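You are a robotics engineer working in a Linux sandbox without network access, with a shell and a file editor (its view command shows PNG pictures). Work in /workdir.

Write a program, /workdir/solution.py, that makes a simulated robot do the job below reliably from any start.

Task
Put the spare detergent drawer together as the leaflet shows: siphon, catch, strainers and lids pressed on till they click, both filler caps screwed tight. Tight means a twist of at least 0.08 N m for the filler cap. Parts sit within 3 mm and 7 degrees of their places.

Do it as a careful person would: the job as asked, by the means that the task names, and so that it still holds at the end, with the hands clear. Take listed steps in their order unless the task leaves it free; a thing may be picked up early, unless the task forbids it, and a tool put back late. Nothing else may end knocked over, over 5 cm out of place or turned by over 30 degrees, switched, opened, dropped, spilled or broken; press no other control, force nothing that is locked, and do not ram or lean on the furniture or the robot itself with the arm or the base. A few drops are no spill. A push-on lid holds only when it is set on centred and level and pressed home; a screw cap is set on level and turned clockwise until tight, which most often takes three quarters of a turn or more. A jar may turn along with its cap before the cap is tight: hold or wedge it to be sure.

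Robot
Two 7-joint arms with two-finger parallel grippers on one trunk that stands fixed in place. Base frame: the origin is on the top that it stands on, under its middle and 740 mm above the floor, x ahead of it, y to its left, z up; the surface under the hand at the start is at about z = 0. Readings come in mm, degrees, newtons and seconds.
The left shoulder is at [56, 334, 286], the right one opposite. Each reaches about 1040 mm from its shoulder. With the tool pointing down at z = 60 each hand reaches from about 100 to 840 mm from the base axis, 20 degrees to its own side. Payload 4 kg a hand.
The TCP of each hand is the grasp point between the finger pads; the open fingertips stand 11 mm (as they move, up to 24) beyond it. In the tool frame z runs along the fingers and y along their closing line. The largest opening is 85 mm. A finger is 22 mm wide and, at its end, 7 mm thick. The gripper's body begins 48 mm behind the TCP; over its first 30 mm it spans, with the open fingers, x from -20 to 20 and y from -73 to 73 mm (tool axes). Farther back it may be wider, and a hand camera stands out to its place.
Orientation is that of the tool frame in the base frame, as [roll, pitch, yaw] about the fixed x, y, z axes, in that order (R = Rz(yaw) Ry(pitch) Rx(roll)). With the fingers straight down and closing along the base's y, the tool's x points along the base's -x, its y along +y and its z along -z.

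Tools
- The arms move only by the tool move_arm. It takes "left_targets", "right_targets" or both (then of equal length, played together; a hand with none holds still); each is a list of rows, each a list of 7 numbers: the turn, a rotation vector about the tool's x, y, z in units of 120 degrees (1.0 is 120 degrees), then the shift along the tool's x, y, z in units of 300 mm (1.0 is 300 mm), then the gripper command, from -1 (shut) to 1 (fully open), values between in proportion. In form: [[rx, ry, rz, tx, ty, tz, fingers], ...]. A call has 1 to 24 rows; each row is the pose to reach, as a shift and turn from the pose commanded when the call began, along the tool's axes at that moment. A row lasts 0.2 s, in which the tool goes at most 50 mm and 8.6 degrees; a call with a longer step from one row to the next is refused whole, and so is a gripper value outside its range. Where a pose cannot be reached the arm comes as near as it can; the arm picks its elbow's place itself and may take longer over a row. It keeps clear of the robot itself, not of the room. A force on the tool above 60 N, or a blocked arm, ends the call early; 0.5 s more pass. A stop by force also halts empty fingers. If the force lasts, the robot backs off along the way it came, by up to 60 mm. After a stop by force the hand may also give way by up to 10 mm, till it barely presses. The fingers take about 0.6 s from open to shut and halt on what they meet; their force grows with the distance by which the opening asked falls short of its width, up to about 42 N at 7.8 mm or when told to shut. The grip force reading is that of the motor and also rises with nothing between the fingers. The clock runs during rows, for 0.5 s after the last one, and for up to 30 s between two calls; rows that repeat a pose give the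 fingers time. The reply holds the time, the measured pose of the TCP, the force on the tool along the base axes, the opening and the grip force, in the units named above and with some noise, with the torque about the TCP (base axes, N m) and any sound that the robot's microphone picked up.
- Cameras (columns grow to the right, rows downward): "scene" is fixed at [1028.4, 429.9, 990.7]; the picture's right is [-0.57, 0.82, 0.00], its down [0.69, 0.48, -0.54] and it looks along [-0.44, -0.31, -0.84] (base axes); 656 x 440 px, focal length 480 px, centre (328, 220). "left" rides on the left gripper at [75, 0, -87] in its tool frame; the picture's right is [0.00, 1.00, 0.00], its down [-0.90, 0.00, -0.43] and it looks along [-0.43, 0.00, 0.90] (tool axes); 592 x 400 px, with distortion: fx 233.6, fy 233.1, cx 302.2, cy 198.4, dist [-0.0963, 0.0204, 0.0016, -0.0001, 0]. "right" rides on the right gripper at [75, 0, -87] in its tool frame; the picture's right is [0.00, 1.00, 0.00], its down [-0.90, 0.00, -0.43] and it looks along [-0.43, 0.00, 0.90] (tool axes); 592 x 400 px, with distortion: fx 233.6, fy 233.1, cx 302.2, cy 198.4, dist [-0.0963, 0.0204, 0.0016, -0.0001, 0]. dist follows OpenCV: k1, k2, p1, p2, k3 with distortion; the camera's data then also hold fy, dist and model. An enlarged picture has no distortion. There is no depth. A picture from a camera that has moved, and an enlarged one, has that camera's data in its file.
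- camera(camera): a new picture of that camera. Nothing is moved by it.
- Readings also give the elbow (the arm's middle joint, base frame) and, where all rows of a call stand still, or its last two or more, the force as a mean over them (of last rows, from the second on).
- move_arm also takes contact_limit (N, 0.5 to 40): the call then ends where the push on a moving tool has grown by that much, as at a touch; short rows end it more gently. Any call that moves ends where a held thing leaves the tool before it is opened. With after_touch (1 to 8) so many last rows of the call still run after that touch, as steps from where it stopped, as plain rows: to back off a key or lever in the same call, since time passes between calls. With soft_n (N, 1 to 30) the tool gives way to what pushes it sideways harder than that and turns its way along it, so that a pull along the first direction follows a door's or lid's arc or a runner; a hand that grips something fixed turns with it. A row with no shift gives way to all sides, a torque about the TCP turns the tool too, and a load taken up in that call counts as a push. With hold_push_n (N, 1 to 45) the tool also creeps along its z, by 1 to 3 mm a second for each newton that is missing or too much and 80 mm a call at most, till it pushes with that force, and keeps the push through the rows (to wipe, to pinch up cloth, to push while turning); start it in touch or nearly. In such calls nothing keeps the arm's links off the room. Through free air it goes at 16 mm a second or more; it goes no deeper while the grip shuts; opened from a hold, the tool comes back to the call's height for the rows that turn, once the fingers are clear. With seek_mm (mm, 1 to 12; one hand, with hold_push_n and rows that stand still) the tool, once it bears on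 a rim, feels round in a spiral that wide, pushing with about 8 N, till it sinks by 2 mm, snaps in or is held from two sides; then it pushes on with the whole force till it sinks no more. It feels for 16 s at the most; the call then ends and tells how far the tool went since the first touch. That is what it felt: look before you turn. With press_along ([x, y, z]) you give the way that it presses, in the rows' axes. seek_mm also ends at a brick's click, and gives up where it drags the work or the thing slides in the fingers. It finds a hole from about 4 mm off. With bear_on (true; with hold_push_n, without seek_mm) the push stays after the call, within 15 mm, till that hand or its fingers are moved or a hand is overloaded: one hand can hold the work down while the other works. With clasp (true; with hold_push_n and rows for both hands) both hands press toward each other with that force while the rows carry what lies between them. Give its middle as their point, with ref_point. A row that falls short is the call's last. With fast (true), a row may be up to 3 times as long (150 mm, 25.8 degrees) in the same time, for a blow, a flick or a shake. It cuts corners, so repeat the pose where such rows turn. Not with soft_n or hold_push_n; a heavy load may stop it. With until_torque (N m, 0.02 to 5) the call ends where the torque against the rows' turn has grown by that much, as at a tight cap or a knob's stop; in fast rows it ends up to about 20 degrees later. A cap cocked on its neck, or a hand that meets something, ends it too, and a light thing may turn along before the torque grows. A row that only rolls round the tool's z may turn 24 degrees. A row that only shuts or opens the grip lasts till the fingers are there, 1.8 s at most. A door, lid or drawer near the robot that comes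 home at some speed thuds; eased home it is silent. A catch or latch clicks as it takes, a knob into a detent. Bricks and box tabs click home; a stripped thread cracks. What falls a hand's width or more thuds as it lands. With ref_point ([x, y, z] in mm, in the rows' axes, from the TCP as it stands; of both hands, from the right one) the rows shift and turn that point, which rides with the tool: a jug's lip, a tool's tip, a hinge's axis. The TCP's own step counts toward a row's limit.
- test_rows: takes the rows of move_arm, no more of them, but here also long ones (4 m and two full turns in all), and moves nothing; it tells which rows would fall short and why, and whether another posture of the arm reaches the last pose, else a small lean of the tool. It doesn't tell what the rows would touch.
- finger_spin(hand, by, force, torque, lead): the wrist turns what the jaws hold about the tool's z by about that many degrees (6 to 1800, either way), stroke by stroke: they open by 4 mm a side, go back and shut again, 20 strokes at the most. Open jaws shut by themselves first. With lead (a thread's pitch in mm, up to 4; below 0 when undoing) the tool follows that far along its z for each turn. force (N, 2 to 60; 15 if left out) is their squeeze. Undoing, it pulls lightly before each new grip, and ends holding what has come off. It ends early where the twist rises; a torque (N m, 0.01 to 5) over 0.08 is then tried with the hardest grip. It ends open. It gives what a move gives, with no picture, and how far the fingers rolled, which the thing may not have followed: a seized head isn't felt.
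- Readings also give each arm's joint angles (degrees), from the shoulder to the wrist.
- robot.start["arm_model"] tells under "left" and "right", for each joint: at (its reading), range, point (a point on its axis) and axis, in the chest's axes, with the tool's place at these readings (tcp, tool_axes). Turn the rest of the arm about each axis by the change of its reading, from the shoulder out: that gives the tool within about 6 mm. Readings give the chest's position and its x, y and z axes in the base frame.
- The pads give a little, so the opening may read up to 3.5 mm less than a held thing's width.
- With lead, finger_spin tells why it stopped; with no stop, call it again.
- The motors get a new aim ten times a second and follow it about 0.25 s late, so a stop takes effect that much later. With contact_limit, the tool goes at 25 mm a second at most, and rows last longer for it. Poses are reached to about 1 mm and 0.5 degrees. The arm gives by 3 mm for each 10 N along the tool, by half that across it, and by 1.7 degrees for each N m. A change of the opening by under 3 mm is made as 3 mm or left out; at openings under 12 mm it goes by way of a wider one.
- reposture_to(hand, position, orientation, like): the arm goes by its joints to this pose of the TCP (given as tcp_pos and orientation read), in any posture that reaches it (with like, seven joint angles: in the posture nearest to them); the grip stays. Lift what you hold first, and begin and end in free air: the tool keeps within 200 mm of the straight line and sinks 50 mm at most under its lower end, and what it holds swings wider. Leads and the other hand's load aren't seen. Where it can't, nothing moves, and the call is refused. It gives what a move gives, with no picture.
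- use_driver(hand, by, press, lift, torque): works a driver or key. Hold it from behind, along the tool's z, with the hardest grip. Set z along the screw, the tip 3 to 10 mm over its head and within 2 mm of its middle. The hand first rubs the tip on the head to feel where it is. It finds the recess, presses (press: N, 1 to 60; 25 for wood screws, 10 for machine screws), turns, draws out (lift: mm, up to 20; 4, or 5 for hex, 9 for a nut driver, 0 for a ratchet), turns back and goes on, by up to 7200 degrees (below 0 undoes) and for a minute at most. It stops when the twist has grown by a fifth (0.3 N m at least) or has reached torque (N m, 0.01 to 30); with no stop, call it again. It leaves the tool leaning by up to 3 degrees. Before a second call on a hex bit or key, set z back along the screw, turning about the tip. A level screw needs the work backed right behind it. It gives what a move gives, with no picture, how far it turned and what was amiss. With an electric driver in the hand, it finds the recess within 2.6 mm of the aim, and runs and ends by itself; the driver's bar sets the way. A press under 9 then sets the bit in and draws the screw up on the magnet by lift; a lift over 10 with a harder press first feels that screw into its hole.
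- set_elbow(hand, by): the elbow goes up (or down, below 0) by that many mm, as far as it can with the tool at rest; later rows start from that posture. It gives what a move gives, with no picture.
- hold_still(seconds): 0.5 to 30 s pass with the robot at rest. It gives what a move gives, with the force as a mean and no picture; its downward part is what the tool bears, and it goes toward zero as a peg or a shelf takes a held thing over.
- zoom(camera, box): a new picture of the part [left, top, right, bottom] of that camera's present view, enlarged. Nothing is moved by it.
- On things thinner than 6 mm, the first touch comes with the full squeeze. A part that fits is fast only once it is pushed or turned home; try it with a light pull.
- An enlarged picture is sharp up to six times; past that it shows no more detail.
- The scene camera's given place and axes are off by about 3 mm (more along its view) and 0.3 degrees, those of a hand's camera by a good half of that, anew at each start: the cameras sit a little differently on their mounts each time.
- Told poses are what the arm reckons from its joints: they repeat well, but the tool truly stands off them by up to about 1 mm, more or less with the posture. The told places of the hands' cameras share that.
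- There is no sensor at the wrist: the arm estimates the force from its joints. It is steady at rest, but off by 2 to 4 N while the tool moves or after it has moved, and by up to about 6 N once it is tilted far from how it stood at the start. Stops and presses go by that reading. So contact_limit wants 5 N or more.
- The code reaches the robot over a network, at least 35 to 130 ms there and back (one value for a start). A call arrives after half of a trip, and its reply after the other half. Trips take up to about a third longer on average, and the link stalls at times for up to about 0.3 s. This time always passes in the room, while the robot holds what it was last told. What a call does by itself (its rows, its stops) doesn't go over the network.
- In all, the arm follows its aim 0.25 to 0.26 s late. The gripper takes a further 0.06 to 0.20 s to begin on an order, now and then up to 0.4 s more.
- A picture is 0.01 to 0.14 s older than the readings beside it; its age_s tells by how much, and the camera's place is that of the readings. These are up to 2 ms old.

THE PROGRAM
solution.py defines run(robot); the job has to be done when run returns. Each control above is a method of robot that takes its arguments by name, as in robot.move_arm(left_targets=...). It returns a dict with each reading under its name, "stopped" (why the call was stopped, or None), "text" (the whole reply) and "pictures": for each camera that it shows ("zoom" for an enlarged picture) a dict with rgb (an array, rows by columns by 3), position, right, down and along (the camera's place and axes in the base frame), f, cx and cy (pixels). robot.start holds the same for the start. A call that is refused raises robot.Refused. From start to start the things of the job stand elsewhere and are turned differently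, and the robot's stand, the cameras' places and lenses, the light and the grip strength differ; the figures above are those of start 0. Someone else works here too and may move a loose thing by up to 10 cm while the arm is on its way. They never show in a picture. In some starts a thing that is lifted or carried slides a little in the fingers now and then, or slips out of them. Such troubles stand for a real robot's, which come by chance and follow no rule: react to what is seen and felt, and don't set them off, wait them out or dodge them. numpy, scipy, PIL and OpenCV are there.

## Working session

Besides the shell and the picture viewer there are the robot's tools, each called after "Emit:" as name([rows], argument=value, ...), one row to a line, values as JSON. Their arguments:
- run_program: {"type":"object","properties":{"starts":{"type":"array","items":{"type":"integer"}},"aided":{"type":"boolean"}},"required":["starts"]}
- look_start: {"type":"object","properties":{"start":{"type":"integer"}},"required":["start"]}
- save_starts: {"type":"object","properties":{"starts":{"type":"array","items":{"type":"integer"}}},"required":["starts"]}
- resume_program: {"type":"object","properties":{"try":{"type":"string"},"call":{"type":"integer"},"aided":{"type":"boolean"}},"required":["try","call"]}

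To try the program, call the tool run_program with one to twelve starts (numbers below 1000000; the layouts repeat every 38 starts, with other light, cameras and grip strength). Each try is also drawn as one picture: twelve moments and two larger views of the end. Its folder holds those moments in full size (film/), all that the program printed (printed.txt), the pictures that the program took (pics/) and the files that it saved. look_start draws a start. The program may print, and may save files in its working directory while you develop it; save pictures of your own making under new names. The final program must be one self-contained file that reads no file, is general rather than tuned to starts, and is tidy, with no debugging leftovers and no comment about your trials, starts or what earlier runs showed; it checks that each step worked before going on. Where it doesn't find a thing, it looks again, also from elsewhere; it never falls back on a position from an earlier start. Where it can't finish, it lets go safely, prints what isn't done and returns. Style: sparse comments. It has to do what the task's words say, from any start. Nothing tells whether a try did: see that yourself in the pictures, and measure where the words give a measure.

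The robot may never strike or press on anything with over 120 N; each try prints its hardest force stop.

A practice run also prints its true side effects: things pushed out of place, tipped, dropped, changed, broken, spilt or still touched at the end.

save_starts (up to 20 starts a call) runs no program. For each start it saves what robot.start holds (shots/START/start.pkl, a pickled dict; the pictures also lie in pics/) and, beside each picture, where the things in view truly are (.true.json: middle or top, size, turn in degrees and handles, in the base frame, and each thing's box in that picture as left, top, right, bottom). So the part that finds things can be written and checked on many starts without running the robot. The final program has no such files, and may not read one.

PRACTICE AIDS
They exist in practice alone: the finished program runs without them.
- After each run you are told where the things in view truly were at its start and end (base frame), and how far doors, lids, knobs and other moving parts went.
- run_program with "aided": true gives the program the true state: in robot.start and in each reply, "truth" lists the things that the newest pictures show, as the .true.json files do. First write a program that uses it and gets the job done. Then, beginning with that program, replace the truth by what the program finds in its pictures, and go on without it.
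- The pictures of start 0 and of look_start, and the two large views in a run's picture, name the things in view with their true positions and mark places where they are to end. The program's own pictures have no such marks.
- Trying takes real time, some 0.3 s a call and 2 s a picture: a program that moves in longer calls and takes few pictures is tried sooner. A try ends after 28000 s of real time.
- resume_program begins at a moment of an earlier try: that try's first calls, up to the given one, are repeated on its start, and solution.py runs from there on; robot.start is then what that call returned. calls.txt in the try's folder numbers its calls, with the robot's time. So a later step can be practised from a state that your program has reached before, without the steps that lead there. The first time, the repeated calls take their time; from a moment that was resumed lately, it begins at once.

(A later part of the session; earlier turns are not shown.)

```bash
cd /workdir && ./lg 028_start80 150 | grep -v calibrate | grep -n "" | awk -F: '{print}' | sed -n '/take strainer/,$p' | cut -d: -f2- | sed -n 1,95p
```

```text
 295.9 #283 take strainer of the detergent tank cost 16 right
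 303.0 scan right strainer of:+0.36 d=[-0.6 -1.3 0 ] a=0
 306.8 fit86 low s=0.60 w=0.28 d=[ 0.1 -0.2 0.2]
 311.4 fit87 load strainer s=0.45 n=209 d=[0.1 0.1 0 ] r=[-0.2 -0.2 0.3]
 311.4 fit88 load strainer s=0.45 n=209 d=[0 0.2 -0.1] r=[-0.2 -0.2 0.4]
 311.4 fit89 load strainer s=0.45 n=209 d=[0 0.2 -0.1] r=[-0.1 -0.2 0.4]
 311.4 #299 hand_over strainer of the detergent tank
 316.9 #301 reposture_to stopped (right hand): the held thing left the tool {'heard': 'thud'}
 316.9 TROUBLE the right hand did not arrive: stopped (right hand): the held thing left the tool; the commanded pose is now the measured one
 316.9 #301 recover strainer of the detergent tank
 318.2 #302 search
 318.2 #302 make_way right
 324.6 scan left strainer of:0.35
 328.6 scan left strainer of:+0.23 d=[-0.6 0.5 0 ] a=1
 328.6 #320 take strainer of the detergent tank cost 24 right
 335.0 scan right strainer of:+0.34 d=[-0.1 -3.3 0.1] a=1
 339.2 fit90 low s=0.58 w=0.26 d=[0 0.1 0.2]
 344.0 fit91 load strainer s=0.47 n=202 d=[0.4 -0.1 -0.1] r=[0 -0.3 0.3]
 344.0 fit92 load strainer s=0.47 n=202 d=[0.1 -0.1 -0.2] r=[0 -0.2 0.4]
 344.0 fit93 load strainer s=0.47 n=202 d=[0.1 -0.1 -0.2] r=[0 -0.2 0.4]
 344.0 #338 hand_over strainer of the detergent tank
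 344.0 #338 make_way left
 354.5 fit94 load strainer s=0.54 n=202 d=[0 0.1 0.4] r=[0.3 -0.1 0 ]
 354.5 fit95 load strainer s=0.54 n=202 d=[0 0.2 0.2] r=[0.3 -0.1 0 ]
 358.9 fit96 hand_over strainer s=0.64 n=202 d=[0.5 1.9 -0.4] r=[-0.3 0 0 ]
 360.2 fit97 hand_over strainer s=0.64 n=199 d=[0 0.1 0.1] r=[-0.1 -0.1 0 ]
 365.3 fit98 load strainer s=0.44 n=187 d=[-1.1 -1 0.5] r=[-0.8 0.4 0 ]
 365.3 fit99 load strainer s=0.46 n=204 d=[-1.2 -1.1 0.4] r=[-0.8 0.1 -0.1]
 365.3 fit100 load strainer s=0.46 n=204 d=[-0.8 -2 -0.2] r=[-0.2 0.6 -0.2]
 365.3 #351 insert strainer of the detergent tank
 365.3 #351 make_way right
 371.8 fit101 load strainer s=0.48 n=187 d=[-1.5 -0.4 0.2] r=[-1 0.7 0 ]
 371.8 fit102 load strainer s=0.51 n=187 d=[-1.6 -0.1 0.3] r=[-1.3 0.4 -0.1]
 371.8 fit103 load strainer s=0.51 n=180 d=[-1.6 -0.6 -0.1] r=[-0.9 0.4 -0.1]
 371.8 fit104 drawer s=0.74 n=906 d=[0.1 0.9 0.1] r=[0 -0.1 -0.2]
 371.8 fit105 drawer detergent tank s=0.74 n=272 d=[0.3 -0.1 0 ] r=[0 0 -0.1]
 375.1 fit106 load strainer s=0.40 n=109 d=[-1.3 0 0 ] r=[0 -0.7 0 ]
 375.1 fit107 load strainer s=0.36 n=109 d=[-0.9 0.1 0.1] r=[0 -1.6 -0.2]
 375.1 fit108 load strainer s=0.26 n=119 d=[-0.6 1 -5.1] r=[-22.4 -1.8 0.7]
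 375.1 fit109 drawer s=0.75 n=814 d=[-0.5 0.2 0 ] r=[0 -0.1 0 ]
 375.1 fit110 drawer detergent tank s=0.60 n=216 d=[0.6 -0.1 0 ] r=[0 0 0]
 378.5 #363 cont=6 off [ 0.6 -0.1 8.4] F [-0.2 2.5 1.6] M [-0.2, -0.14, 0.04] o 17.7
 379.7 #364 cont=8 off [-0.3 -0.6 1.8] F [0.4 3.9 2.6] M [-0.4, 0.0, -0.1] o 17.7
 379.7 #364 press left
 381.8 #365 hold=15 off [-2 -0.6 1.6] F [ 0.1 7 14.2] M [-0.27, 0.22, -0.21] o 17.7
 384.0 #366 hold=25 off [-5.5 -1 0.4] F [-2.9 5.8 24.9] M [0.26, 0.13, -0.04] o 17.7
 386.2 #367 hold=35 off [-7.8 -1.6 0 ] F [-1.8 10.3 34.6] M [-0.02, 0.28, -0.11] o 17.7
 388.4 #368 hold=45 off [-9.8 -2.1 -1.5] F [-4 13.4 44.8] M [-0.22, 0.3, -0.1] o 17.7
 391.2 #369 move_arm stopped in row 9 (left hand): the arm was blocked {'stops so far': 1}
 392.8 #370 move_arm {'stops so far': 1}
 392.8 #370 hold=1 off [-10.1 -1.7 1 ] F [1.5 1.6 0.4] M [-0.21, 0.13, -0.13] o 17.7
 392.8 TROUBLE the strainer of the detergent tank does not click
 392.8 #370 recover strainer of the detergent tank
 394.2 #371 move_arm {'stops so far': 1}
 395.3 #372 move_arm {'stops so far': 1}
 395.3 #372 insert strainer of the detergent tank
 396.3 #373 move_arm {'stops so far': 1}
 396.3 fit111 load strainer s=0.16 n=183 d=[-0.3 -0.7 0.4] r=[1.1 -0.1 0 ]
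 396.3 fit112 load strainer s=0.49 n=180 d=[-1.4 1.4 2.3] r=[8.3 1.4 0 ]
 396.3 fit113 load strainer s=0.50 n=180 d=[-1.4 2 2.7] r=[7.8 1.5 0 ]
 396.3 fit114 drawer s=0.73 n=962 d=[1 -3.5 0 ] r=[0.1 -0.1 0 ]
 396.3 fit115 drawer detergent tank s=0.73 n=269 d=[0.4 -0.5 0 ] r=[0 0 -0.1]
 396.3 #376 set_down strainer of the detergent tank cost 21 left
 403.3 #377 reposture_to {'stops so far': 1}
 407.4 #378 reposture_to {'stops so far': 1}
 408.9 #379 move_arm {'stops so far': 1}
 411.7 #380 move_arm stopped in row 10 (left hand): TOUCH {'stops so far': 1}
 411.7 #380 cont=6 off [271.6 -2.5 -8.1] F [-0.6 1.6 0.7] M [-0.14, -0.12, 0.14] o 17.7
 412.9 #381 move_arm {'stops so far': 1}
 414.0 #382 move_arm {'stops so far': 1}
 414.0 #382 take strainer of the detergent tank cost 7 left
 420.0 #383 reposture_to {'stops so far': 1}
 420.8 #384 move_arm {'stops so far': 1}
 420.8 scan left strainer of:+0.26 d=[1.1 1.5 0 ] a=0
 422.6 #391 move_arm {'stops so far': 1}
 424.2 #392 move_arm {'stops so far': 1}
 424.2 fit116 low s=0.56 w=0.12 d=[0.1 0 0.1]
 424.2 TROUBLE the strainer of the detergent tank is no longer where it was
 424.2 #393 recover strainer of the detergent tank
 425.3 #394 move_arm {'stops so far': 1}
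 425.3 #394 take strainer of the detergent tank cost 7 left
 427.6 #395 reposture_to {'stops so far': 1}
 428.3 #396 move_arm {'stops so far': 1}
 428.3 scan left strainer of:+0.23 d=[0.1 0 0 ] a=0
 430.2 #403 move_arm {'stops so far': 1}
 431.8 #404 move_arm {'stops so far': 1}
 431.8 fit117 low s=0.56 w=0.01 d=[0 -0.3 0 ]
 431.8 TROUBLE the strainer of the detergent tank is no longer where it was
 431.8 #405 recover strainer of the detergent tank
 432.9 #406 move_arm {'stops so far': 1}
 432.9 #406 take strainer of the detergent tank cost 8 left
 435.1 #407 reposture_to {'stops so far': 1}
 435.9 #408 move_arm {'stops so far': 1}
 435.9 scan left strainer of:+0.26 d=[ 0 0 0] a=0
 437.7 #415 move_arm {'stops so far': 1}
```

```bash
cd /workdir && cat > /tmp/d.py <<'E'
import re,glob,numpy as np,pickle
exec(open('/workdir/dev/off.py').read())
np.set_printoptions(precision=1,suppress=True)
for r in sorted(glob.glob('runs/028_*')):
    L=open(r+'/log.txt').read().split('\n'); part=None
    for i,l in enumerate(L):
        m=re.search(r'#(\d+) insert (.*)',l)
        if m: part=m.group(2)
        if ' press ' in l:
            hand=l.split()[-1]; j=i-1
            while 'cont=8' not in L[j]: j-=1
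            rows=[L[j]]; j=i+1
            while 'hold=1 ' not in L[j] and j<len(L)-1:
                if 'hold=' in L[j]: rows.append(L[j])
                j+=1
            g=lambda l,k: np.array(re.search(k+r' \[([^\]]*)\]',l).group(1).split(),float)
            o=[g(x,'off') for x in rows]; F=[g(x,'F') for x in rows]
            # next state for the posture
            n=int(re.search(r'#(\d+)',l).group(1)); ss=sorted(int(f[-8:-4]) for f in glob.glob(r+'/state*.pkl')); k=[s for s in ss if s>n]
            job=state(r+f'/state{k[0]:04d}.pkl'); h=job.hands[hand=='right']
            tilt=np.degrees(np.arccos(-h.T[2,2])); rad=np.linalg.norm((h.T[:3,3]-h.arm.shoulder)[:2]); out=(h.T[:2,2]@unit((h.T[:3,3]-h.arm.shoulder)[:2]))
            print(r[14:],part[:9],f'tilt {tilt:.0f} out {out:.1f} rad {rad:.0f} J4 {h.q[3]:.0f} F {F[-1][2]:.0f} lat {np.hypot(*F[-1][:2]):.0f} drift',*[f'{np.hypot(*(x-o[0])[:2]):.1f}' for x in o[1:]],f'z {o[0][2]:.1f}>{o[-1][2]:.1f}')
E
python3 /tmp/d.py
```

```text
104 release c tilt 31 out 0.2 rad 736 J4 41 F 25 lat 8 drift 0.6 2.4 z 2.3>1.0
104 siphon ca tilt 1 out -0.0 rad 291 J4 128 F 26 lat 3 drift 1.1 0.9 z 1.3>-0.2
104 strainer  tilt 15 out -0.1 rad 225 J4 133 F 25 lat 1 drift 0.4 0.4 z 2.2>0.5
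104 strainer  tilt 15 out 0.2 rad 752 J4 38 F 25 lat 8 drift 0.7 3.5 z 1.6>0.3
104 detergent tilt 0 out 0.0 rad 655 J4 47 F 15 lat 5 drift 0.4 z 2.7>1.3
104 softener  tilt 15 out -0.2 rad 192 J4 132 F 24 lat 4 drift 0.2 0.2 z 2.0>0.6
106 release c tilt 2 out 0.0 rad 491 J4 90 F 34 lat 10 drift 0.5 0.8 1.3 z 0.9>-0.2
60 release c tilt 45 out 0.5 rad 478 J4 123 F 35 lat 9 drift 0.1 0.4 0.9 z 1.6>0.5
60 siphon ca tilt 0 out 0.0 rad 440 J4 101 F 15 lat 4 drift 0.6 z 2.0>1.0
60 strainer  tilt 0 out 0.0 rad 389 J4 111 F 25 lat 6 drift 0.7 0.8 z 1.7>0.5
60 strainer  tilt 0 out -0.0 rad 461 J4 97 F 26 lat 7 drift 0.2 0.6 z 1.6>0.3
60 detergent tilt 0 out 0.0 rad 473 J4 95 F 23 lat 8 drift 1.3 1.0 z 2.2>0.7
60 softener  tilt 0 out 0.0 rad 462 J4 97 F 26 lat 8 drift 0.6 0.7 z 2.3>1.0
76 release c tilt 29 out 0.4 rad 536 J4 106 F 35 lat 7 drift 0.7 1.0 0.9 z 0.9>-0.5
76 siphon ca tilt 0 out 0.0 rad 573 J4 72 F 25 lat 8 drift 0.4 2.5 z 1.0>-0.1
76 strainer  tilt 0 out -0.0 rad 595 J4 65 F 33 lat 8 drift 1.4 2.2 3.0 z 2.2>-4.7
76 strainer  tilt 1 out 0.0 rad 674 J4 38 F 15 lat 5 drift 0.8 z 2.6>1.5
76 detergent tilt 30 out -0.2 rad 596 J4 38 F 24 lat 7 drift 0.4 0.3 z 2.3>1.1
76 softener  tilt 1 out 0.0 rad 672 J4 40 F 15 lat 5 drift 0.3 z 2.3>0.8
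80 release c tilt 9 out -0.0 rad 651 J4 45 F 34 lat 12 drift 0.7 1.0 2.5 z 1.4>-0.8
80 siphon ca tilt 0 out 0.0 rad 597 J4 65 F 14 lat 5 drift 0.9 z 1.3>0.0
80 strainer  tilt 33 out 0.5 rad 727 J4 79 F 45 lat 14 drift 1.7 5.2 7.6 9.6 z 1.8>-1.5
85 release c tilt 2 out -0.0 rad 473 J4 93 F 36 lat 9 drift 0.3 0.5 2.5 z 1.1>-0.4
87 release c tilt 9 out 0.1 rad 630 J4 59 F 34 lat 9 drift 0.4 1.8 3.0 z 1.5>-0.3
87 siphon ca tilt 0 out -0.0 rad 677 J4 36 F 24 lat 6 drift 0.6 1.6 z 1.4>0.1
87 strainer  tilt 0 out 0.0 rad 547 J4 78 F 25 lat 6 drift 0.5 2.1 z 1.8>-0.0
87 strainer  tilt 0 out -0.0 rad 645 J4 49 F 34 lat 11 drift 0.7 1.4 3.3 z 1.5>-1.0
87 detergent tilt 0 out 0.0 rad 544 J4 79 F 25 lat 6 drift 0.6 0.9 z 2.7>1.7
87 softener  tilt 29 out -0.4 rad 198 J4 123 F 17 lat 1 drift 0.5 z 2.7>1.2
89 release c tilt 29 out 0.2 rad 729 J4 42 F 35 lat 12 drift 1.8 3.6 5.3 z 0.4>-1.2
89 siphon ca tilt 15 out -0.3 rad 321 J4 109 F 24 lat 2 drift 0.4 0.4 z 1.6>0.4
89 strainer  tilt 15 out 0.2 rad 748 J4 38 F 25 lat 9 drift 2.3 3.1 z 2.8>1.8
89 strainer  tilt 1 out -0.0 rad 634 J4 52 F 25 lat 9 drift 0.2 2.1 z 2.1>0.7
89 detergent tilt 15 out -0.2 rad 234 J4 128 F 25 lat 2 drift 0.1 0.1 z 2.5>1.0
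89 softener  tilt 0 out -0.0 rad 636 J4 52 F 35 lat 12 drift 0.9 1.4 2.7 z 2.4>1.1
91 release c tilt 1 out -0.0 rad 695 J4 18 F 45 lat 15 drift 0.9 1.9 2.8 4.6 z 0.5>-1.2
91 siphon ca tilt 0 out -0.0 rad 314 J4 123 F 24 lat 5 drift 0.7 0.4 z 1.1>-0.2
91 strainer  tilt 15 out -0.1 rad 252 J4 129 F 25 lat 2 drift 0.0 0.4 z 1.9>0.6
91 strainer  tilt 30 out -0.1 rad 220 J4 131 F 26 lat 2 drift 0.3 0.1 z 1.1>0.1
91 detergent tilt 15 out -0.1 rad 252 J4 127 F 27 lat 4 drift 0.1 0.1 z 2.3>0.9
91 softener  tilt 0 out 0.0 rad 616 J4 60 F 15 lat 5 drift 1.1 z 2.6>1.4
95 release c tilt 1 out 0.0 rad 319 J4 123 F 37 lat 4 drift 0.3 0.4 0.1 z -0.3>-1.6
95 siphon ca tilt 15 out 0.3 rad 787 J4 18 F 24 lat 7 drift 1.4 4.9 z 0.4>-0.8
95 strainer  tilt 0 out 0.0 rad 663 J4 44 F 25 lat 5 drift 1.5 3.5 z 1.7>0.3
95 strainer  tilt 15 out 0.2 rad 761 J4 33 F 34 lat 7 drift 1.7 5.1 8.9 z 2.7>0.8
```

```bash
cd /workdir && python3 mont.py /tmp/m.png 3 0.7 runs/028_start80/fit{116,117,112}.jpg; ./lg 028_start85 150 | grep -v calibrate | sed -n '/insert release/,$p' | grep -v "fit.* load\|fit.* drawer" | sed -n 1,50p
```

```text
 197.4 #167 insert release catch
 209.7 #179 cont=6 off [ 0.7 0.6 11.5] F [-1.3 0.1 1.4] M [-0.13, -0.08, -0.19] o 18.0
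 211.1 #180 cont=8 off [-0.2 -0.3 1.1] F [-0.8 1.1 6.5] M [-0.02, 0.02, -0.16] o 18.0
 211.1 #180 press left
 213.4 #181 hold=15 off [-0.5 -0.3 0.9] F [-1.8 3.8 15.1] M [-0.01, 0.08, -0.15] o 18.0
 215.6 #182 hold=25 off [-0.7 -0.3 0.7] F [-1.8 5.8 24.6] M [0.07, 0.05, -0.13] o 18.0
 217.8 #183 move_arm {'heard': 'snap'}
 217.8 #183 hold=35 off [-2.7 -0.2 -0.4] F [-2.2 8.6 36 ] M [-0.21, 0.54, -0.36] o 18.0
 219.5 #184 move_arm {'heard': 'pop'}
 219.5 #184 hold=1 off [-0.6 0.2 1.1] F [ 0.1 -0.8 1.2] M [-0.03, 0.22, -0.16] o 18.0
 222.4 fit53 insert release catch s=0.97 n=68 d=[-0.3 0.2 1.4] r=[-0.1 -0.2 0.5]
 222.4 #189 take siphon cap cost 23 right
 230.9 scan right siphon cap:+0.80 d=[-1.3 0.7 0 ] a=0
 234.4 fit54 low s=0.77 w=0.64 d=[ 0.2 0 0.1]
 239.4 #203 hand_over siphon cap
 258.9 fit59 hand_over siphon cap s=0.68 n=176 d=[1.9 -0.5 -0.1] r=[-0.3 -0.2 -0.1]
 260.4 fit60 hand_over siphon cap s=0.75 n=180 d=[0.1 -0.1 -0.3] r=[0 -0.1 0 ]
 266.4 #217 insert siphon cap
 266.4 REFUSED reposture_to it found no way there; nothing moved
 266.4 TROUBLE reposture_to was refused: it found no way there; nothing moved
 266.4 #217 recover siphon cap
 268.8 #218 insert siphon cap
 268.8 REFUSED reposture_to it found no way there; nothing moved
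 268.8 TROUBLE reposture_to was refused: it found no way there; nothing moved
 268.8 #218 recover siphon cap
 271.0 #219 set_down siphon cap cost 18 left
 271.0 REFUSED reposture_to it found no way there; nothing moved
 271.0 TROUBLE reposture_to was refused: it found no way there; nothing moved
 271.0 #219 recover siphon cap
 277.1 #220 set_down siphon cap cost 18 left
 277.1 REFUSED reposture_to it found no way there; nothing moved
 277.1 TROUBLE reposture_to was refused: it found no way there; nothing moved
 277.1 #220 recover siphon cap
 283.0 #221 set_down siphon cap cost 19 left
 283.0 REFUSED reposture_to it found no way there; nothing moved
 283.0 TROUBLE reposture_to was refused: it found no way there; nothing moved
 283.0 #221 recover siphon cap
 288.9 #222 set_down siphon cap cost 18 left
 288.9 REFUSED reposture_to it found no way there; nothing moved
 288.9 TROUBLE reposture_to was refused: it found no way there; nothing moved
 288.9 #222 recover siphon cap
 294.9 #223 set_down siphon cap cost 18 left
 294.9 REFUSED reposture_to it found no way there; nothing moved
 294.9 TROUBLE reposture_to was refused: it found no way there; nothing moved
 294.9 #223 recover siphon cap
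 300.9 #224 set_down siphon cap cost 19 left
 300.9 REFUSED reposture_to it found no way there; nothing moved
 300.9 TROUBLE reposture_to was refused: it found no way there; nothing moved
 300.9 #224 recover siphon cap
 306.7 #225 set_down siphon cap cost 19 left
```

View /tmp/m.png

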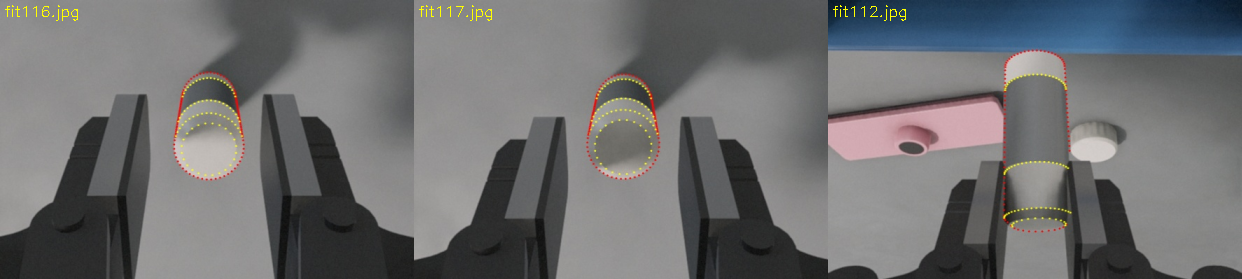

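```bash
cd /workdir && cat dev/fake.py; cat t21.py; cat t22.py; cat dev/setup.py | head -30
```

```text
# offline kinematic stand-in for smoke tests: python3 dev/fake.py LAYOUT [dev files]
import sys,os
exec(open('/workdir/dev/lib.py').read())
COL={'tray':(160,155,140),'flap':(45,105,170),'catch':(200,110,40),'siphon':(50,140,70),'strainer':(185,183,175),'filler':(190,188,180),'detergent':(40,95,165),'softener':(190,105,125),'front':(105,135,95),'leaflet':(175,172,158),'block':(170,135,85)}
MESH=Shape([lathe([(17.5,8),(17.5,34)])],step=50)
def faces(solid):
    if not hasattr(solid,'F'):
        solid.F=[]
        for pl in solid.planes:
            P=solid.points[np.abs(solid.points@pl[:3]+pl[3]+solid.radius)<.02]+pl[:3]*solid.radius
            if len(P)<3: continue
            c=P.mean(0); u=unit(P[0]-c); v=np.cross(pl[:3],u); P=P[np.argsort(np.arctan2((P-c)@v,(P-c)@u))]
            solid.F.append((P+unit(P-c)*solid.radius*1.2,pl[:3]))
    return solid.F
def render(C,f,cx,cy,items,size=(592,399)):
    W,H=size; img=np.full((H,W,3),100.,np.float32); zb=np.zeros((H,W),np.float32); back=inverse(C)
    U,V=np.meshgrid((np.arange(W,dtype=np.float32)+.5-cx)/f,(np.arange(H,dtype=np.float32)+.5-cy)/f)
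    for shape,T,col in items:
        M=back@T; c=apply(M,shape.middle)
        if c[2]<-shape.reach: continue
        for s in shape.solids:
            for P,n in faces(s):
                Q=apply(M,P); m=M[:3,:3]@n; d=m@Q[0]
                if d>=0 or Q[:,2].max()<8: continue
                if Q[:,2].min()<8:
                    R=[]
                    for a,b in zip(Q,np.roll(Q,-1,0)):
                        if a[2]>=8: R.append(a)
                        if (a[2]>=8)!=(b[2]>=8): R.append(a+(b-a)*(8-a[2])/(b[2]-a[2]))
                    Q=np.array(R)
                p=np.clip(Q[:,:2]/Q[:,2:]*f+(cx-.5,cy-.5),-3e4,3e4); lo=np.maximum(p.min(0),0).astype(int); hi=np.minimum(p.max(0)+2,size).astype(int)
                if (hi<=lo).any(): continue
                k=np.zeros((hi[1]-lo[1],hi[0]-lo[0]),np.uint8); cv2.fillConvexPoly(k,((p-lo)*16).astype(np.int32),1,8,4)
                sl=slice(lo[1],hi[1]),slice(lo[0],hi[0]); iz=(m[0]*U[sl]+m[1]*V[sl]+m[2])/d; k=(k>0)&(iz>zb[sl])
                zb[sl][k]=iz[k]; img[sl][k]=np.array(col)*(.8+.2*(T[:3,:3]@n)@(.4,.5,.77))*(.8+.2*min(apply(T,P)[:,2].mean()/30,1))*1.15
    return np.clip(cv2.GaussianBlur(img,(0,0),.8)+np.random.normal(size=img.shape),0,255).astype(np.uint8)
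class Fake:
    class Refused(Exception): pass
    def __init__(s,i,events=()):
        s.start=pickle.load(open(f'/workdir/shots/{i}/start.pkl','rb')); s.t=0; s.n=0; s.events=dict(events); s.grabs=0; s.lifts=0
        s.H={n:Hand(s,n) for n in('left','right')}; s.H['left'].other=s.H['right']; s.H['right'].other=s.H['left']
        s.leaflet,s.tray,s.block,s.parts=the_things(); TT=truth_of(i); from_truth(TT,s.leaflet,s.tray,s.parts)
        for b in TT:
            if b['name']=='catch block': s.block.put(pose(turn(Z,b['yaw']),np.r_[b['centre'][:2],0]))
        s.all=[t for t in [s.leaflet,s.tray,s.block]+s.parts if t.known]
        for h in s.H.values(): h.off=h.T@inverse(h.arm.forward(h.q)[2][0]); h.held=None
    def reply(s,stopped=None,**k):
        r=dict(time=s.t,stopped=stopped,text='',pictures={},**k)
        for n,h in s.H.items(): r.update({n+'_orientation':Rotation.from_matrix(h.T[:3,:3]).as_euler('xyz',degrees=True),n+'_tcp_pos':h.T[:3,3].copy(),n+'_joint angles':h.q.copy(),n+'_force':[0,0,0],n+'_moment':[0,0,getattr(h,'twist',0)],n+'_opening':h.opening})
        return r
    def zoom(s,camera,box):
        p=s.start['pictures'][camera]; s.t+=.1
        items=[(t.shape,t.T,next(c for k,c in COL.items() if k in t.name)) for t in s.all]
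        items=[i for i,t in zip(items,s.all) if 'strainer' not in t.name]+[x for t in s.all if 'strainer' in t.name for x in((t.kind.coloured,t.T,COL['strainer']),(MESH,t.T,(70,70,72)))]
        for h in s.H.values(): items+=[(pad_shape(int(h.opening)),h.T,(30,30,30))]+[(a,b,(150,150,150)) for a,b in h.blockers()[1:]]+[(Shape(finger_shape(int(h.opening)).solids[4:],step=200),h.T,(30,30,30))]
        C=View(p).told if camera=='scene' else s.H[camera].T@CAMERA
        b=np.array(box,float).reshape(2,2); K=np.array([[p['f'],0,p['cx']],[0,p['f'],p['cy']],[0,0,1]])
        n=cv2.undistortPoints(b[:,None],K,np.array(p.get('dist',[0.]*5)))[:,0]; f=592/(n[1,0]-n[0,0]); cx,cy=(296,199.5)-n.mean(0)*f
        r=s.reply(); r['pictures']={'zoom':dict(rgb=render(C,f,cx,cy,items),position=C[:3,3],right=C[:3,0],down=C[:3,1],along=C[:3,2],f=f,cx=cx,cy=cy)}; return r
    def seat_of(s,t):
        for p in s.parts:
            if p.kind is t.kind and (p.parent is s.tray or p.parent.fast):
                o=(inverse(p.home)@t.T)[:3,3]
                if np.hypot(*o[:2])<8 and o[2]<p.entry+5 and t.T[2,2]>.98: return p,o
        return None,None
    def fall(s,t):
        t.put(pose(turn(Z,np.random.uniform(360)),np.r_[t.middle[:2],0])@t.kind.rests[np.random.randint(len(t.kind.rests))]); s.free(t)
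    def free(s,t):
        T=t.T
        for r in range(0,300,2):
            a=np.random.uniform(7); t.put(shifted(T,r*np.array([np.cos(a),np.sin(a),0])))
            if all(t.shape.boxes.at(t.T).gap(o.shape.boxes.at(o.T))[0]>15 for o in s.all if o is not t) and t.middle[0]>120: return
    def bump(s,h):
        body=gripper_boxes(int(h.opening),0.).at(h.T); body=Boxes(body.poses,body.half,0.)
        for t in s.all:
            if t is not h.held and body.gap(t.shape.boxes.at(t.T))[0]<-1.5: print('   BUMP',h.name,t.name,s.t)
    def move_arm(s,left_targets=None,right_targets=None,**k):
        h=s.H['left' if left_targets else 'right']; rows=np.array(left_targets or right_targets); T0=h.T; stop=None; heard={}; last=np.zeros(7)
        for r in rows:
            if np.linalg.norm(r[3:6]-last[3:6])*300>50.01 or np.linalg.norm(r[:3]-last[:3])*120>(24 if not r[:2].any() and not r[3:6].any() else 8.61): raise s.Refused('step')
            last=r; T=T0@pose(Rotation.from_rotvec(r[:3]*120,degrees=True).as_matrix(),r[3:6]*300); s.t+=.2
            q,ok=h.arm.follow(h.q,T[None],6)
            if not ok[0] or h.arm.room(q)[0]<0: q,ok=h.arm.follow(np.clip(q,h.arm.limits[:,0]+8,h.arm.limits[:,1]-8),T[None],6)
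            if not ok[0] or h.arm.room(q)[0]<0: stop='fell short'; break
            h.q,h.T=q[0],T
            if h.held is not None and h.held.base is h and h.held is not s.tray:
                p,o=s.seat_of(h.held); floor=p is not None and (0 if (np.abs(o[:2])<np.add(p.play,1)).all() or o[2]<p.entry-3 else p.entry)
                depth=(floor-o[2]) if p is not None else -lowest(h.held.shape.boxes.at(h.held.T))[0]-(1 if h.held.kind.turns<5 else 2)
                if depth>.3: h.T=shifted(h.T,depth*Z); stop='the force on the tool changed by as much as was asked'; break
        s.t+=.5; want=(rows[-1,6]+1)*42.5
        if 'hold_push_n' in k and h.held is not None and k['hold_push_n']>20 and not getattr(h.held,'snapped',0): heard={'heard':'snap'}; h.held.snapped=1
        h.twist=getattr(h,'twist',0)+.2 if 'hold_push_n' in k else 0
        if h.held is not None and want>h.opening+1: s.release(h)
        if h.held is None:
            if want<h.opening-1:
                for t in s.all:
                    L=apply(inverse(h.T)@t.T,t.shape.at); tip=fingertip(h.opening)
                    L=L[(np.abs(L[:,0])<11)&(L[:,2]<tip)&(L[:,2]>tip-38)&(np.abs(L[:,1])<h.opening/2+1)]
                    if len(L)>1:
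                        w=t.kind.grasps.widths; h.held=t; h.opening=float(w[np.abs(w-h.opening+8).argmin()])-.5
                        if not t.fast: t.put(t.T,h)
                        break
            if h.held is None: h.opening=want
        if h.held is None and h.T[2,3]<130:
            for t in s.parts:
                if t.known and not t.fast and t.base is None and np.linalg.norm(t.middle-h.T[:3,3])<90 and not getattr(t,'near',0):
                    t.near=1; s.grabs+=1
                    if s.events.get(f'move{s.grabs}'): t.put(shifted(t.T,[40,40,0])); s.free(t); print('   MOVED',t.name)
        s.bump(h)
        return s.reply(stop,**heard)
    def release(s,h):
        t,h.held=h.held,None
        if t is None or t.base is not h: return
        p,o=s.seat_of(t) if t is not s.tray else (None,0)
        if h.other.held is t: t.put(t.T,h.other)
        elif p is not None and o[2]<3:
            if p is not t: t.base,t.local=p.base,p.local; t=p
            t.put(t.home,t.parent); t.fast=True
        elif lowest(t.shape.boxes.at(t.T))[0]<3: t.put(t.T)
        else: print('   DROP',t.name,o); s.fall(t)
    def finger_spin(s,hand,**k):
        h=s.H[hand]; s.release(h); h.opening=51.; s.t+=20; return s.reply('the twist at the wrist rose',**{'fingers rolled':100})
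    def hold_still(s,seconds): s.t+=seconds; return s.reply()
    def reposture_to(s,hand,position,orientation,like):
        h=s.H[hand]; s.t+=np.abs(h.q-like).max()/20+.8; h.q=np.array(like); h.T=pose(Rotation.from_euler('xyz',orientation,degrees=True).as_matrix(),position)
        if h.held is not None:
            s.lifts+=1
            if s.events.get(f'slip{s.lifts}'): t,h.held=h.held,None; h.opening=0.; s.fall(t); print('   SLIP',t.name); return s.reply('the held thing left the tool')
        return s.reply()
if __name__=='__main__':
    lay=int(sys.argv[1]); R=Fake(lay,[(a,1) for a in sys.argv[2:] if not a.endswith('.py')]); W=types.SimpleNamespace(Hand=Hand)
    code=[open(f).read() for f in sys.argv[2:] if f.endswith('.py')]
    os.makedirs(f'/tmp/f{lay}',exist_ok=True); os.chdir(f'/tmp/f{lay}')
    for c in code: exec(c)
    run(R); print(lay,'time',round(R.t),'cpu',round(time.process_time()),'not in:',[p.name for p in R.parts if not p.fast])
exec(open('dev/off.py').read())
np.set_printoptions(precision=0,suppress=True,linewidth=200)
class Stop(Exception): pass
def probe(run,n):
    job=state(f'runs/{run}/state{n:04d}.pkl'); room=job.room
    part=next(p for p in job.parts if not p.fast)
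    def swing_call(self,tool,aim=None,**k):
        if tool!='reposture_to': print(tool); raise Stop
        goal=np.array(k['like']); path=np.linspace(self.q,goal,25); body=self.body(path); T=self.arm.forward(path)[2]
        print(run,n,self.name,'q',self.q,'->',goal,'tcp',self.T[:3,3],T[-1,:3,3])
        print('  other',self.other.q,self.other.T[:3,3])
        print('  gap other',body.gap(room.other_arm(self,0),150.))
        print('  gap fix  ',body.gap(room.fixtures,150.))
        links=self.arm.links(path)[0]
        own=[self.boxes().at(T[i]).gap(Boxes(links.poses[i,:8],links.half[:8],links.margin[:8]),150.)[0] for i in range(25)]
        print('  gap self ',np.array(own))
        P=T[:,:3,3]; u=unit(P[-1]-P[0]); s=np.clip((P-P[0])@u,0,np.linalg.norm(P[-1]-P[0])); print('  bow',np.linalg.norm(P-P[0]-s[:,None]*u,axis=1).max(),'sink',min(P[0,2],P[-1,2])-P[:,2].min(),'room',self.arm.room(path).min())
        raise Stop
    Hand.call=swing_call
    try: job.bring(part)
    except Stop: pass
for a in sys.argv[1:]:
    r,n=a.split(':'); probe(r,int(n))
exec(open('dev/off.py').read())
np.set_printoptions(precision=0,suppress=True,linewidth=200)
job=state('runs/028_start106/state0148.pkl'); room=job.room
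part=next(p for p in job.parts if not p.fast); leg=Planner(room,part).next_leg(); h=leg.take.hand; q=leg.take.q[leg.index]
print(h.name,h.q,q,h.T[:3,3],h.arm.forward(q)[2][0][:3,3],'other',h.other.q,h.other.T[:3,3])
ends=np.array([h.q,q]); b=h.body(ends)
print('obst',b.gap(room.obstacles(),99.),'other',b.gap(room.other_arm(h,0),199.),'wall',room.wall_gap(b),'low',lowest(b))
avoid=h.body(np.r_[np.linspace(h.q,q,4)[1:]]).flat(); o=h.other
R=room.refuges(o,avoid); print(len(R)); 
for r in R[:8]:
    e=np.array([o.q,r]); print(r,o.arm.forward(r)[2][0][:3,3],room.gap(o,e,room.obstacles()+room.other_arm(o,15)),room.route(o,r) is not None)
b=o.body(o.q); print('right now: obst',b.gap(room.obstacles(),99.),'other',b.gap(room.other_arm(o,0),199.),'wall',room.wall_gap(b),lowest(b))
print(room.floor_plan)
exec(open('dev/lib.py').read())
class R: pass
def setup(i):
    r=R(); r.start=pickle.load(open(f'shots/{i}/start.pkl','rb'))
    H=[Hand(r,'left'),Hand(r,'right')]; H[0].other,H[1].other=H[1],H[0]
    leaflet,tray,_,parts=the_things(); from_truth(truth_of(i),leaflet,tray,parts)
    room=Room(H,leaflet,[tray]+parts)
    room.widen(np.array([p.middle for p in parts if p.known]),130); room.widen(apply(leaflet.T,leaflet.shape.corners),1)
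    room.table+=[p.middle[:2] for p in parts if p.known]
    for b in truth_of(i):
        if b['name'] in('catch block','dish brush'): room.clutter.append(Shape([block(*b['size'])]).boxes.at(pose(turn(Z,b['yaw']),b['centre'])))
    return H,room,leaflet,tray,parts
```

```bash
cd /workdir && cat > dev/e13.py <<'E'
def run(robot):
    import pickle
    job=Job(robot); out=[]
    rng=np.random.default_rng(0)
    for n in range(150):
        h=job.hands[n%2]; s=1 if h.name=='left' else -1
        kind=n//2%3
        c=(h.other.arm.shoulder,np.zeros(3),h.arm.shoulder)[kind]*(1,1,0)
        b=turn(Z,rng.uniform(-30,80)*s)@X if kind<2 else turn(Z,rng.uniform(-80,80))@X
        z=rng.uniform(20,220)
        side=np.cross(Z,b)
        R=turn(side,rng.uniform(0,20) if kind<2 else rng.uniform(25,55))@turn(Z,rng.uniform(90,270))@turn(X,180)
        Ts=np.array([pose(R,c+b*d+z*Z) for d in np.linspace(235,51,24)])
        rows=[]
        for T in Ts:
            ch=inverse(h.T)@T
            rows.append([*map(float,np.r_[Rotation.from_matrix(ch[:3,:3]).as_rotvec(degrees=True)/120,ch[:3,3]/300]),1.0])
        try: r=robot.test_rows(**{h.name+'_targets':rows})
        except robot.Refused as e: print('ref',e); continue
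        if n<3: print({k:v for k,v in r.items() if k!='pictures'})
        out.append((h.name,kind,Ts,{k:v for k,v in r.items() if k!='pictures'}))
    pickle.dump((out,{k:v for k,v in robot.start.items()}),open('probe.pkl','wb'))
E
python3 dev/build.py dev/e13.py
```

```text
(no output)
```

Emit:
run_program(starts=[0])

```text
start 0: the program ran to its end; ended at 6 s after 150 calls; force stops 0; side effects: none; picture: runs/032_start0/film.png
truly, at the start (base frame, mm): detergent drawer tray middle [617.0, -39.0, 23.0], turned 86.0 degrees; powder flap middle [953.0, -120.0, 32.0], turned -59.0 degrees; drawer front middle [384.0, -24.0, 37.0], turned -155.0 degrees; detergent tank middle [531.0, 249.0, 30.0], turned -83.0 degrees; softener tank middle [374.0, 202.0, 30.0], turned 2.0 degrees; siphon cap middle [182.0, 31.0, 11.0], turned 170.0 degrees; release catch middle [776.0, 255.0, 9.0], turned 1.0 degrees; strainer middle [555.0, 150.0, 9.0], turned 96.0 degrees; detergent tank lid middle [802.0, 45.0, 11.0], turned 179.0 degrees; filler cap middle [492.0, 125.0, 8.0], turned 151.0 degrees; strainer middle [233.0, -135.0, 9.0], turned -132.0 degrees; softener tank lid middle [238.0, 270.0, 11.0], turned -99.0 degrees; filler cap middle [126.0, -85.0, 8.0], turned -115.0 degrees; leaflet middle [477.0, -305.0, 133.0], turned 179.0 degrees
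truly, at the end (base frame, mm): detergent drawer tray middle [617.0, -39.0, 23.0], turned 86.0 degrees; powder flap middle [953.0, -120.0, 32.0], turned -59.0 degrees; drawer front middle [384.0, -24.0, 37.0], turned -155.0 degrees; detergent tank middle [531.0, 249.0, 30.0], turned -83.0 degrees; softener tank middle [374.0, 202.0, 30.0], turned 2.0 degrees; siphon cap middle [182.0, 31.0, 11.0], turned 170.0 degrees; release catch middle [776.0, 255.0, 9.0], turned 1.0 degrees; strainer middle [555.0, 150.0, 9.0], turned 96.0 degrees; detergent tank lid middle [802.0, 45.0, 11.0], turned 179.0 degrees; filler cap middle [492.0, 125.0, 8.0], turned 151.0 degrees; strainer middle [233.0, -135.0, 9.0], turned -132.0 degrees; softener tank lid middle [238.0, 270.0, 11.0], turned -99.0 degrees; filler cap middle [126.0, -85.0, 8.0], turned -115.0 degrees; leaflet middle [477.0, -305.0, 133.0], turned 179.0 degrees
{'stopped': None, 'text': 'left hand would fall short: row 1, 2, 3, 4, 5, 6, 7, 8, 9, 10, 11, 12, 13, 14, 15, 16, 17, 18, 19, 20, 21, 22, 23, 24 (row 1: the arm would meet the other arm; short by 198.0 mm and 35.0 degrees; no clear posture reaches the last pose from here)', 'left hand would fall short': 'row 1, 2, 3, 4, 5, 6, 7, 8, 9, 10, 11, 12, 13, 14, 15, 16, 17, 18, 19, 20, 21, 22, 23, 24 (row 1: the arm would meet the other arm; short by 198.0 mm and 35.0 degrees; no clear posture reaches the last pose from here)'}
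{'stopped': None, 'text': 'right hand would fall short: row 15, 16, 17, 18, 19, 20, 21, 22, 23, 24 (row 15: the arm would meet the other arm; short by 5.0 mm and 0.0 degrees; no clear posture reaches the last pose from here)', 'right hand would fall short': 'row 15, 16, 17, 18, 19, 20, 21, 22, 23, 24 (row 15: the arm would meet the other arm; short by 5.0 mm and 0.0 degrees; no clear posture reaches the last pose from here)'}
{'stopped': None, 'text': 'every row is in reach', 'every row is in reach': ''}
```

```bash
cd /workdir && cat > t24.py <<'E'
exec(open('dev/lib.py').read())
import re
np.set_printoptions(precision=0,suppress=True,linewidth=200)
out,start=pickle.load(open('runs/032_start0/probe.pkl','rb'))
class R: pass
r=R(); r.start=start; job=Job(r); room=job.room
rows=[]
for name,kind,Ts,rep in out:
    m=re.search(r'\(row (\d+): ([^;]*); short by ([\d.]+)',rep['text'])
    h=job.hands[name=='right']
    c=(h.other.arm.shoulder,np.zeros(3),h.arm.shoulder)[kind]
    if not m: print(name,kind,'ok'); continue
    k=int(m.group(1))-1
    if k==0: continue
    T=Ts[k].copy(); T[:3,3]+=unit(Ts[0,:3,3]-Ts[1,:3,3])*float(m.group(3))
    g=gripper_boxes(85).at(T).gap(room.fixtures,200.)[0]; g2=gripper_boxes(20).at(T).gap(room.fixtures,200.)[0]
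    L=apply(inverse(T),np.r_[c[:2],T[2,3]+100])
    rows.append((kind,m.group(2)[14:],name,f'gap85 {g:.0f} gap20 {g2:.0f} d {np.hypot(*(T[:3,3]-c)[:2]):.0f} z {T[2,3]:.0f} tilt {np.degrees(np.arccos(-T[2,2])):.0f} dir {np.degrees(np.arctan2(L[1],L[0])):.0f}'))
for r in sorted(rows): print(*r)
E
python3 t24.py | cut -c1-110 | awk '{k=$1 $2 $3 $4; c[k]++; if (c[k]<=22) print}'
```

```text
left 1 ok
right 1 ok
left 1 ok
right 1 ok
left 2 ok
right 1 ok
right 1 ok
left 1 ok
left 1 ok
right 1 ok
right 1 ok
right 1 ok
right 1 ok
right 1 ok
left 1 ok
right 1 ok
0 meet the other arm left gap85 -13 gap20 -13 d 114 z 103 tilt 8 dir -52
0 meet the other arm left gap85 -15 gap20 -15 d 121 z 184 tilt 8 dir -70
0 meet the other arm left gap85 -17 gap20 -17 d 129 z 122 tilt 7 dir 22
0 meet the other arm left gap85 -8 gap20 -8 d 116 z 114 tilt 18 dir -18
0 meet the other arm right gap85 -10 gap20 -10 d 89 z 141 tilt 13 dir 134
0 meet the other arm right gap85 -10 gap20 -7 d 128 z 203 tilt 12 dir 101
0 meet the other arm right gap85 -12 gap20 -12 d 135 z 155 tilt 11 dir 20
0 meet the other arm right gap85 -13 gap20 -10 d 127 z 212 tilt 12 dir 71
0 meet the other arm right gap85 -14 gap20 -14 d 121 z 150 tilt 14 dir 25
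0 meet the other arm right gap85 -3 gap20 -1 d 116 z 156 tilt 17 dir 107
0 meet the other arm right gap85 -8 gap20 -8 d 128 z 152 tilt 2 dir 58
0 meet the other arm right gap85 -9 gap20 -9 d 97 z 219 tilt 19 dir 31
0 meet the other arm right gap85 1 gap20 1 d 84 z 135 tilt 20 dir 139
0 meet the robot's body left gap85 -4 gap20 -4 d 146 z 98 tilt 3 dir -5
0 meet the robot's body left gap85 -6 gap20 -0 d 120 z 137 tilt 10 dir -104
0 meet the robot's body right gap85 -4 gap20 2 d 125 z 30 tilt 4 dir 93
0 meet the robot's body right gap85 -5 gap20 -5 d 146 z 72 tilt 3 dir 7
0 meet the robot's body right gap85 -5 gap20 -5 d 148 z 45 tilt 1 dir -7
0 meet the robot's body right gap85 -5 gap20 2 d 118 z 74 tilt 13 dir 77
0 meet the robot's body right gap85 -6 gap20 -6 d 138 z 32 tilt 7 dir 3
0 meet the robot's body right gap85 -7 gap20 -5 d 118 z 76 tilt 4 dir 115
1 meet the robot's body left gap85 -0 gap20 -7 d 66 z 117 tilt 18 dir -107
1 meet the robot's body left gap85 -22 gap20 -23 d 77 z 35 tilt 5 dir -24
1 meet the robot's body left gap85 -22 gap20 -24 d 80 z 58 tilt 13 dir -60
1 meet the robot's body left gap85 -4 gap20 4 d 61 z 199 tilt 3 dir -102
1 meet the robot's body left gap85 -5 gap20 5 d 61 z 179 tilt 12 dir -117
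1 meet the robot's body left gap85 0 gap20 9 d 61 z 179 tilt 5 dir -100
1 meet the robot's body left gap85 2 gap20 2 d 68 z 128 tilt 9 dir 78
1 meet the robot's body left gap85 3 gap20 8 d 63 z 138 tilt 7 dir -74
1 meet the robot's body right gap85 -1 gap20 9 d 56 z 166 tilt 12 dir -110
1 meet the robot's body right gap85 -17 gap20 -17 d 71 z 60 tilt 2 dir 29
1 meet the robot's body right gap85 -18 gap20 -19 d 109 z 35 tilt 11 dir -77
1 meet the robot's body right gap85 2 gap20 12 d 55 z 167 tilt 14 dir 93
2  end (1 is at the shoulder) left gap85 9 gap20 13 d 94 z 58 tilt 27 dir 41
2 meet the robot's body left gap85 -2 gap20 -12 d 63 z 37 tilt 46 dir -8
2 meet the robot's body left gap85 -2 gap20 -2 d 92 z 208 tilt 28 dir -41
2 meet the robot's body left gap85 -24 gap20 -24 d 91 z 169 tilt 30 dir -20
2 meet the robot's body left gap85 -33 gap20 -33 d 91 z 178 tilt 28 dir 13
2 meet the robot's body left gap85 -4 gap20 -4 d 88 z 49 tilt 33 dir 6
2 meet the robot's body left gap85 -5 gap20 -1 d 95 z 217 tilt 38 dir 51
2 meet the robot's body left gap85 1 gap20 8 d 104 z 154 tilt 31 dir 112
2 meet the robot's body left gap85 11 gap20 3 d 84 z 127 tilt 45 dir 35
2 meet the robot's body left gap85 3 gap20 11 d 98 z 135 tilt 29 dir -55
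2 meet the robot's body left gap85 3 gap20 16 d 99 z 51 tilt 46 dir 101
2 meet the robot's body left gap85 4 gap20 -5 d 74 z 86 tilt 53 dir -32
2 meet the robot's body left gap85 4 gap20 20 d 104 z 106 tilt 40 dir 105
2 meet the robot's body left gap85 5 gap20 10 d 94 z 91 tilt 41 dir 54
2 meet the robot's body left gap85 5 gap20 19 d 108 z 128 tilt 34 dir -72
2 meet the robot's body left gap85 8 gap20 1 d 81 z 23 tilt 48 dir -33
2 meet the robot's body left gap85 8 gap20 12 d 97 z 159 tilt 29 dir -48
2 meet the robot's body left gap85 8 gap20 17 d 100 z 112 tilt 48 dir -66
2 meet the robot's body left gap85 8 gap20 18 d 101 z 25 tilt 36 dir -54
2 meet the robot's body left gap85 8 gap20 5 d 87 z 84 tilt 43 dir -41
2 meet the robot's body left gap85 9 gap20 8 d 90 z 53 tilt 37 dir 40
2 meet the robot's body left gap85 9 gap20 9 d 92 z 185 tilt 41 dir 45
2 meet the robot's body right gap85 -0 gap20 16 d 103 z 100 tilt 34 dir -92
```

```bash
cd /workdir && ./tr 028_start87 | tail -32 | cut -c1-130; ./tr 028_start110 | sed -n 1,14p | cut -c1-130; cat t23.py
```

```text
 320.1 #303 hand_over strainer detergent tank
 339.9 #316 insert strainer detergent tank
 363.9 #337 take strainer softener tank cost 14 right
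 378.1 #352 hand_over strainer softener tank
 378.1 #352 make_way left
 398.6 #366 insert strainer softener tank
 398.6 #366 make_way right
 428.4 #389 take detergent lid cost 8 left
 444.8 #405 insert detergent lid
 464.0 #425 take softener lid cost 14 right
 481.0 #440 insert softener lid
 481.0 #440 make_way left
 503.7 #460 take filler cap detergent lid cost 5 left
 517.3 #473 insert filler cap detergent lid
 517.3 #473 make_way right
 588.9 #494 finger_spin twist at wrist rose to torque asked for {'fingers rolled': 136.0, 'strokes': 3}
 614.8 #507 finger_spin twist at wrist rose to torque asked for {'fingers rolled': 1.0, 'strokes': 2}
 629.8 #523 take filler cap softener lid cost 22 right
 645.8 #538 set_down filler cap softener lid cost 18 right
 645.8 #538 make_way left
 663.9 #545 take filler cap softener lid cost 6 left
 663.9 #545 make_way right
 683.4 #560 insert filler cap softener lid
 764.8 #581 finger_spin twist at wrist rose to torque asked for {'fingers rolled': 161.0, 'strokes': 4}
 778.8 #596 take drawer front cost 5 left
 793.2 #610 insert drawer front
 804.1 !! left hand did not arrive: out of reach
 804.1 #620 recover drawer front
 806.5 !! left hand did not arrive: out of reach
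 806.5 #622 withdraw
 806.5 #622 set_down drawer front cost 17 left
 828.6 cpu 86.475490576
 0.0 #0 survey
 3.2 #53 search
 29.5 #64 make_way left
 42.0 #73 make_way left
 49.6 #77 take powder flap cost 9 left
 49.6 #77 make_way right
 53.4 REFUSED reposture_to it found no way there; nothing moved
 53.4 !! reposture_to was refused: it found no way there; nothing moved
 53.4 #78 recover powder flap
 53.4 #78 take powder flap cost 10 left
 53.4 REFUSED reposture_to it found no way there; nothing moved
 53.4 !! reposture_to was refused: it found no way there; nothing moved
 53.4 #78 recover powder flap
 53.4 #78 take powder flap cost 10 left
exec(open('dev/off.py').read())
np.set_printoptions(precision=0,suppress=True,linewidth=200)
for a in sys.argv[1:]:
    r,n=a.split(':'); job=state(f'runs/028_start{r}/state{int(n):04d}.pkl')
    for h in job.hands: print(a,h.name,h.q,h.T[:3,3],'tilt',np.degrees(np.arccos(-h.T[2,2])).round(),'aim',h.aim[:3,3],h.load and h.load.name)
print(h.arm.limits.T,h.arm.upper,h.arm.fore,h.arm.hand)
```

```bash
cd /workdir && cat > /tmp/a.py <<'E'
exec(open('dev/off.py').read())
np.set_printoptions(precision=0,suppress=True,linewidth=200)
job=state('runs/028_start87/state0620.pkl'); room=job.room
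h=job.hands[0]; print(h.q,h.T.round(2),h.opening, job.hands[1].q)
for dz in(0,-10,-20,-40):
    T=shifted(h.T,dz*Z); g=gripper_boxes(12).at(T)
    print(dz,[round(Boxes(g.poses[i:i+1],g.half[i:i+1],g.margin[i:i+1]).gap(room.fixtures,200.)[0]) for i in range(len(g.half))],'load',h.load.shape.boxes.at(T@h.load.local).gap(room.fixtures,200.),'links',h.arm.links(h.q)[0].gap(room.fixtures,200.),'other',h.body(h.q).gap(room.other_arm(h,0),200.))
print(apply(inverse(h.T),np.r_[job.hands[1].arm.shoulder[:2],120]))
print(h.load.offset)
E
python3 /tmp/a.py; grep -n "" runs/028_start87/calls.txt | sed -n 612,623p | cut -c1-200;  ./lg 028_start87 | tail -16
```

```text
[77. 37. -1. 96. -5. 32. 17.] [[  -0.   -1.   -0.  154.]
 [  -1.    0.   -0. -221.]
 [   0.   -0.   -1.  109.]
 [   0.    0.    0.    1.]] 12.0 [ 21. -12.  -1.  71.  -1.  69. -62.]
0 [69, 66, 84, 85, 68, 58, 54, 52, 52, 19, 123, 11] load [35.] links [15.] other [119.]
-10 [69, 67, 84, 86, 68, 58, 54, 53, 54, 23, 123, 13] load [35.] links [15.] other [119.]
-20 [69, 66, 84, 85, 67, 58, 54, 53, 54, 27, 123, 15] load [35.] links [15.] other [119.]
-40 [69, 67, 84, 86, 68, 58, 54, 53, 54, 29, 123, 21] load [35.] links [15.] other [119.]
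[111.  90.  18.]
[ 6.  0. 33.]
612:612 798.0 s zoom
613:613 798.3 s zoom
614:614 798.4 s zoom
615:615 799.8 s move_arm
616:616 801.2 s move_arm
617:617 801.3 s zoom
618:618 801.6 s zoom
619:619 801.8 s zoom
620:620 804.1 s move_arm
621:621 805.5 s move_arm
622:622 806.5 s move_arm
623:623 816.5 s reposture_to
 793.2 fit206 load drawer front s=0.70 n=370 d=[-0.3 -0.7 0 ] r=[0 0.2 -0.2]
 793.2 fit207 load drawer front s=0.69 n=372 d=[-0.3 -0.8 -0.3] r=[-0.8 0.3 -0.2]
 793.2 #610 insert drawer front
 797.9 fit208 load drawer front s=0.65 n=363 d=[-0.3 -0.7 0 ] r=[-0.1 -0.2 0.1]
 797.9 fit209 load drawer front s=0.64 n=363 d=[-0.3 -0.6 0.5] r=[0.2 -0.4 0.1]
 797.9 fit210 drawer s=0.75 n=1086 d=[-0.2 -0.2 -0.2] r=[-0.1 0 0.2]
 801.2 fit211 load drawer front s=0.67 n=363 d=[-0.2 -0.7 0 ] r=[-0.2 -0.2 0.1]
 801.2 fit212 load drawer front s=0.68 n=347 d=[-0.2 -0.8 -0.1] r=[-2.8 -0.3 0.2]
 801.2 fit213 drawer s=0.78 n=1026 d=[0 -0.2 -0.3] r=[0 0 0]
 804.1 TROUBLE the left hand did not arrive: out of reach
 804.1 #620 recover drawer front
 806.5 TROUBLE the left hand did not arrive: out of reach
 806.5 #622 withdraw
 806.5 #622 set_down drawer front cost 17 left
 825.5 #626 cont=6 off [-182 175.3 9 ] F [-0.1 -0.9 -1.1] M [0.25, 0.0, -0.07] o 12.0
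 828.6 cpu 86.475490576
```

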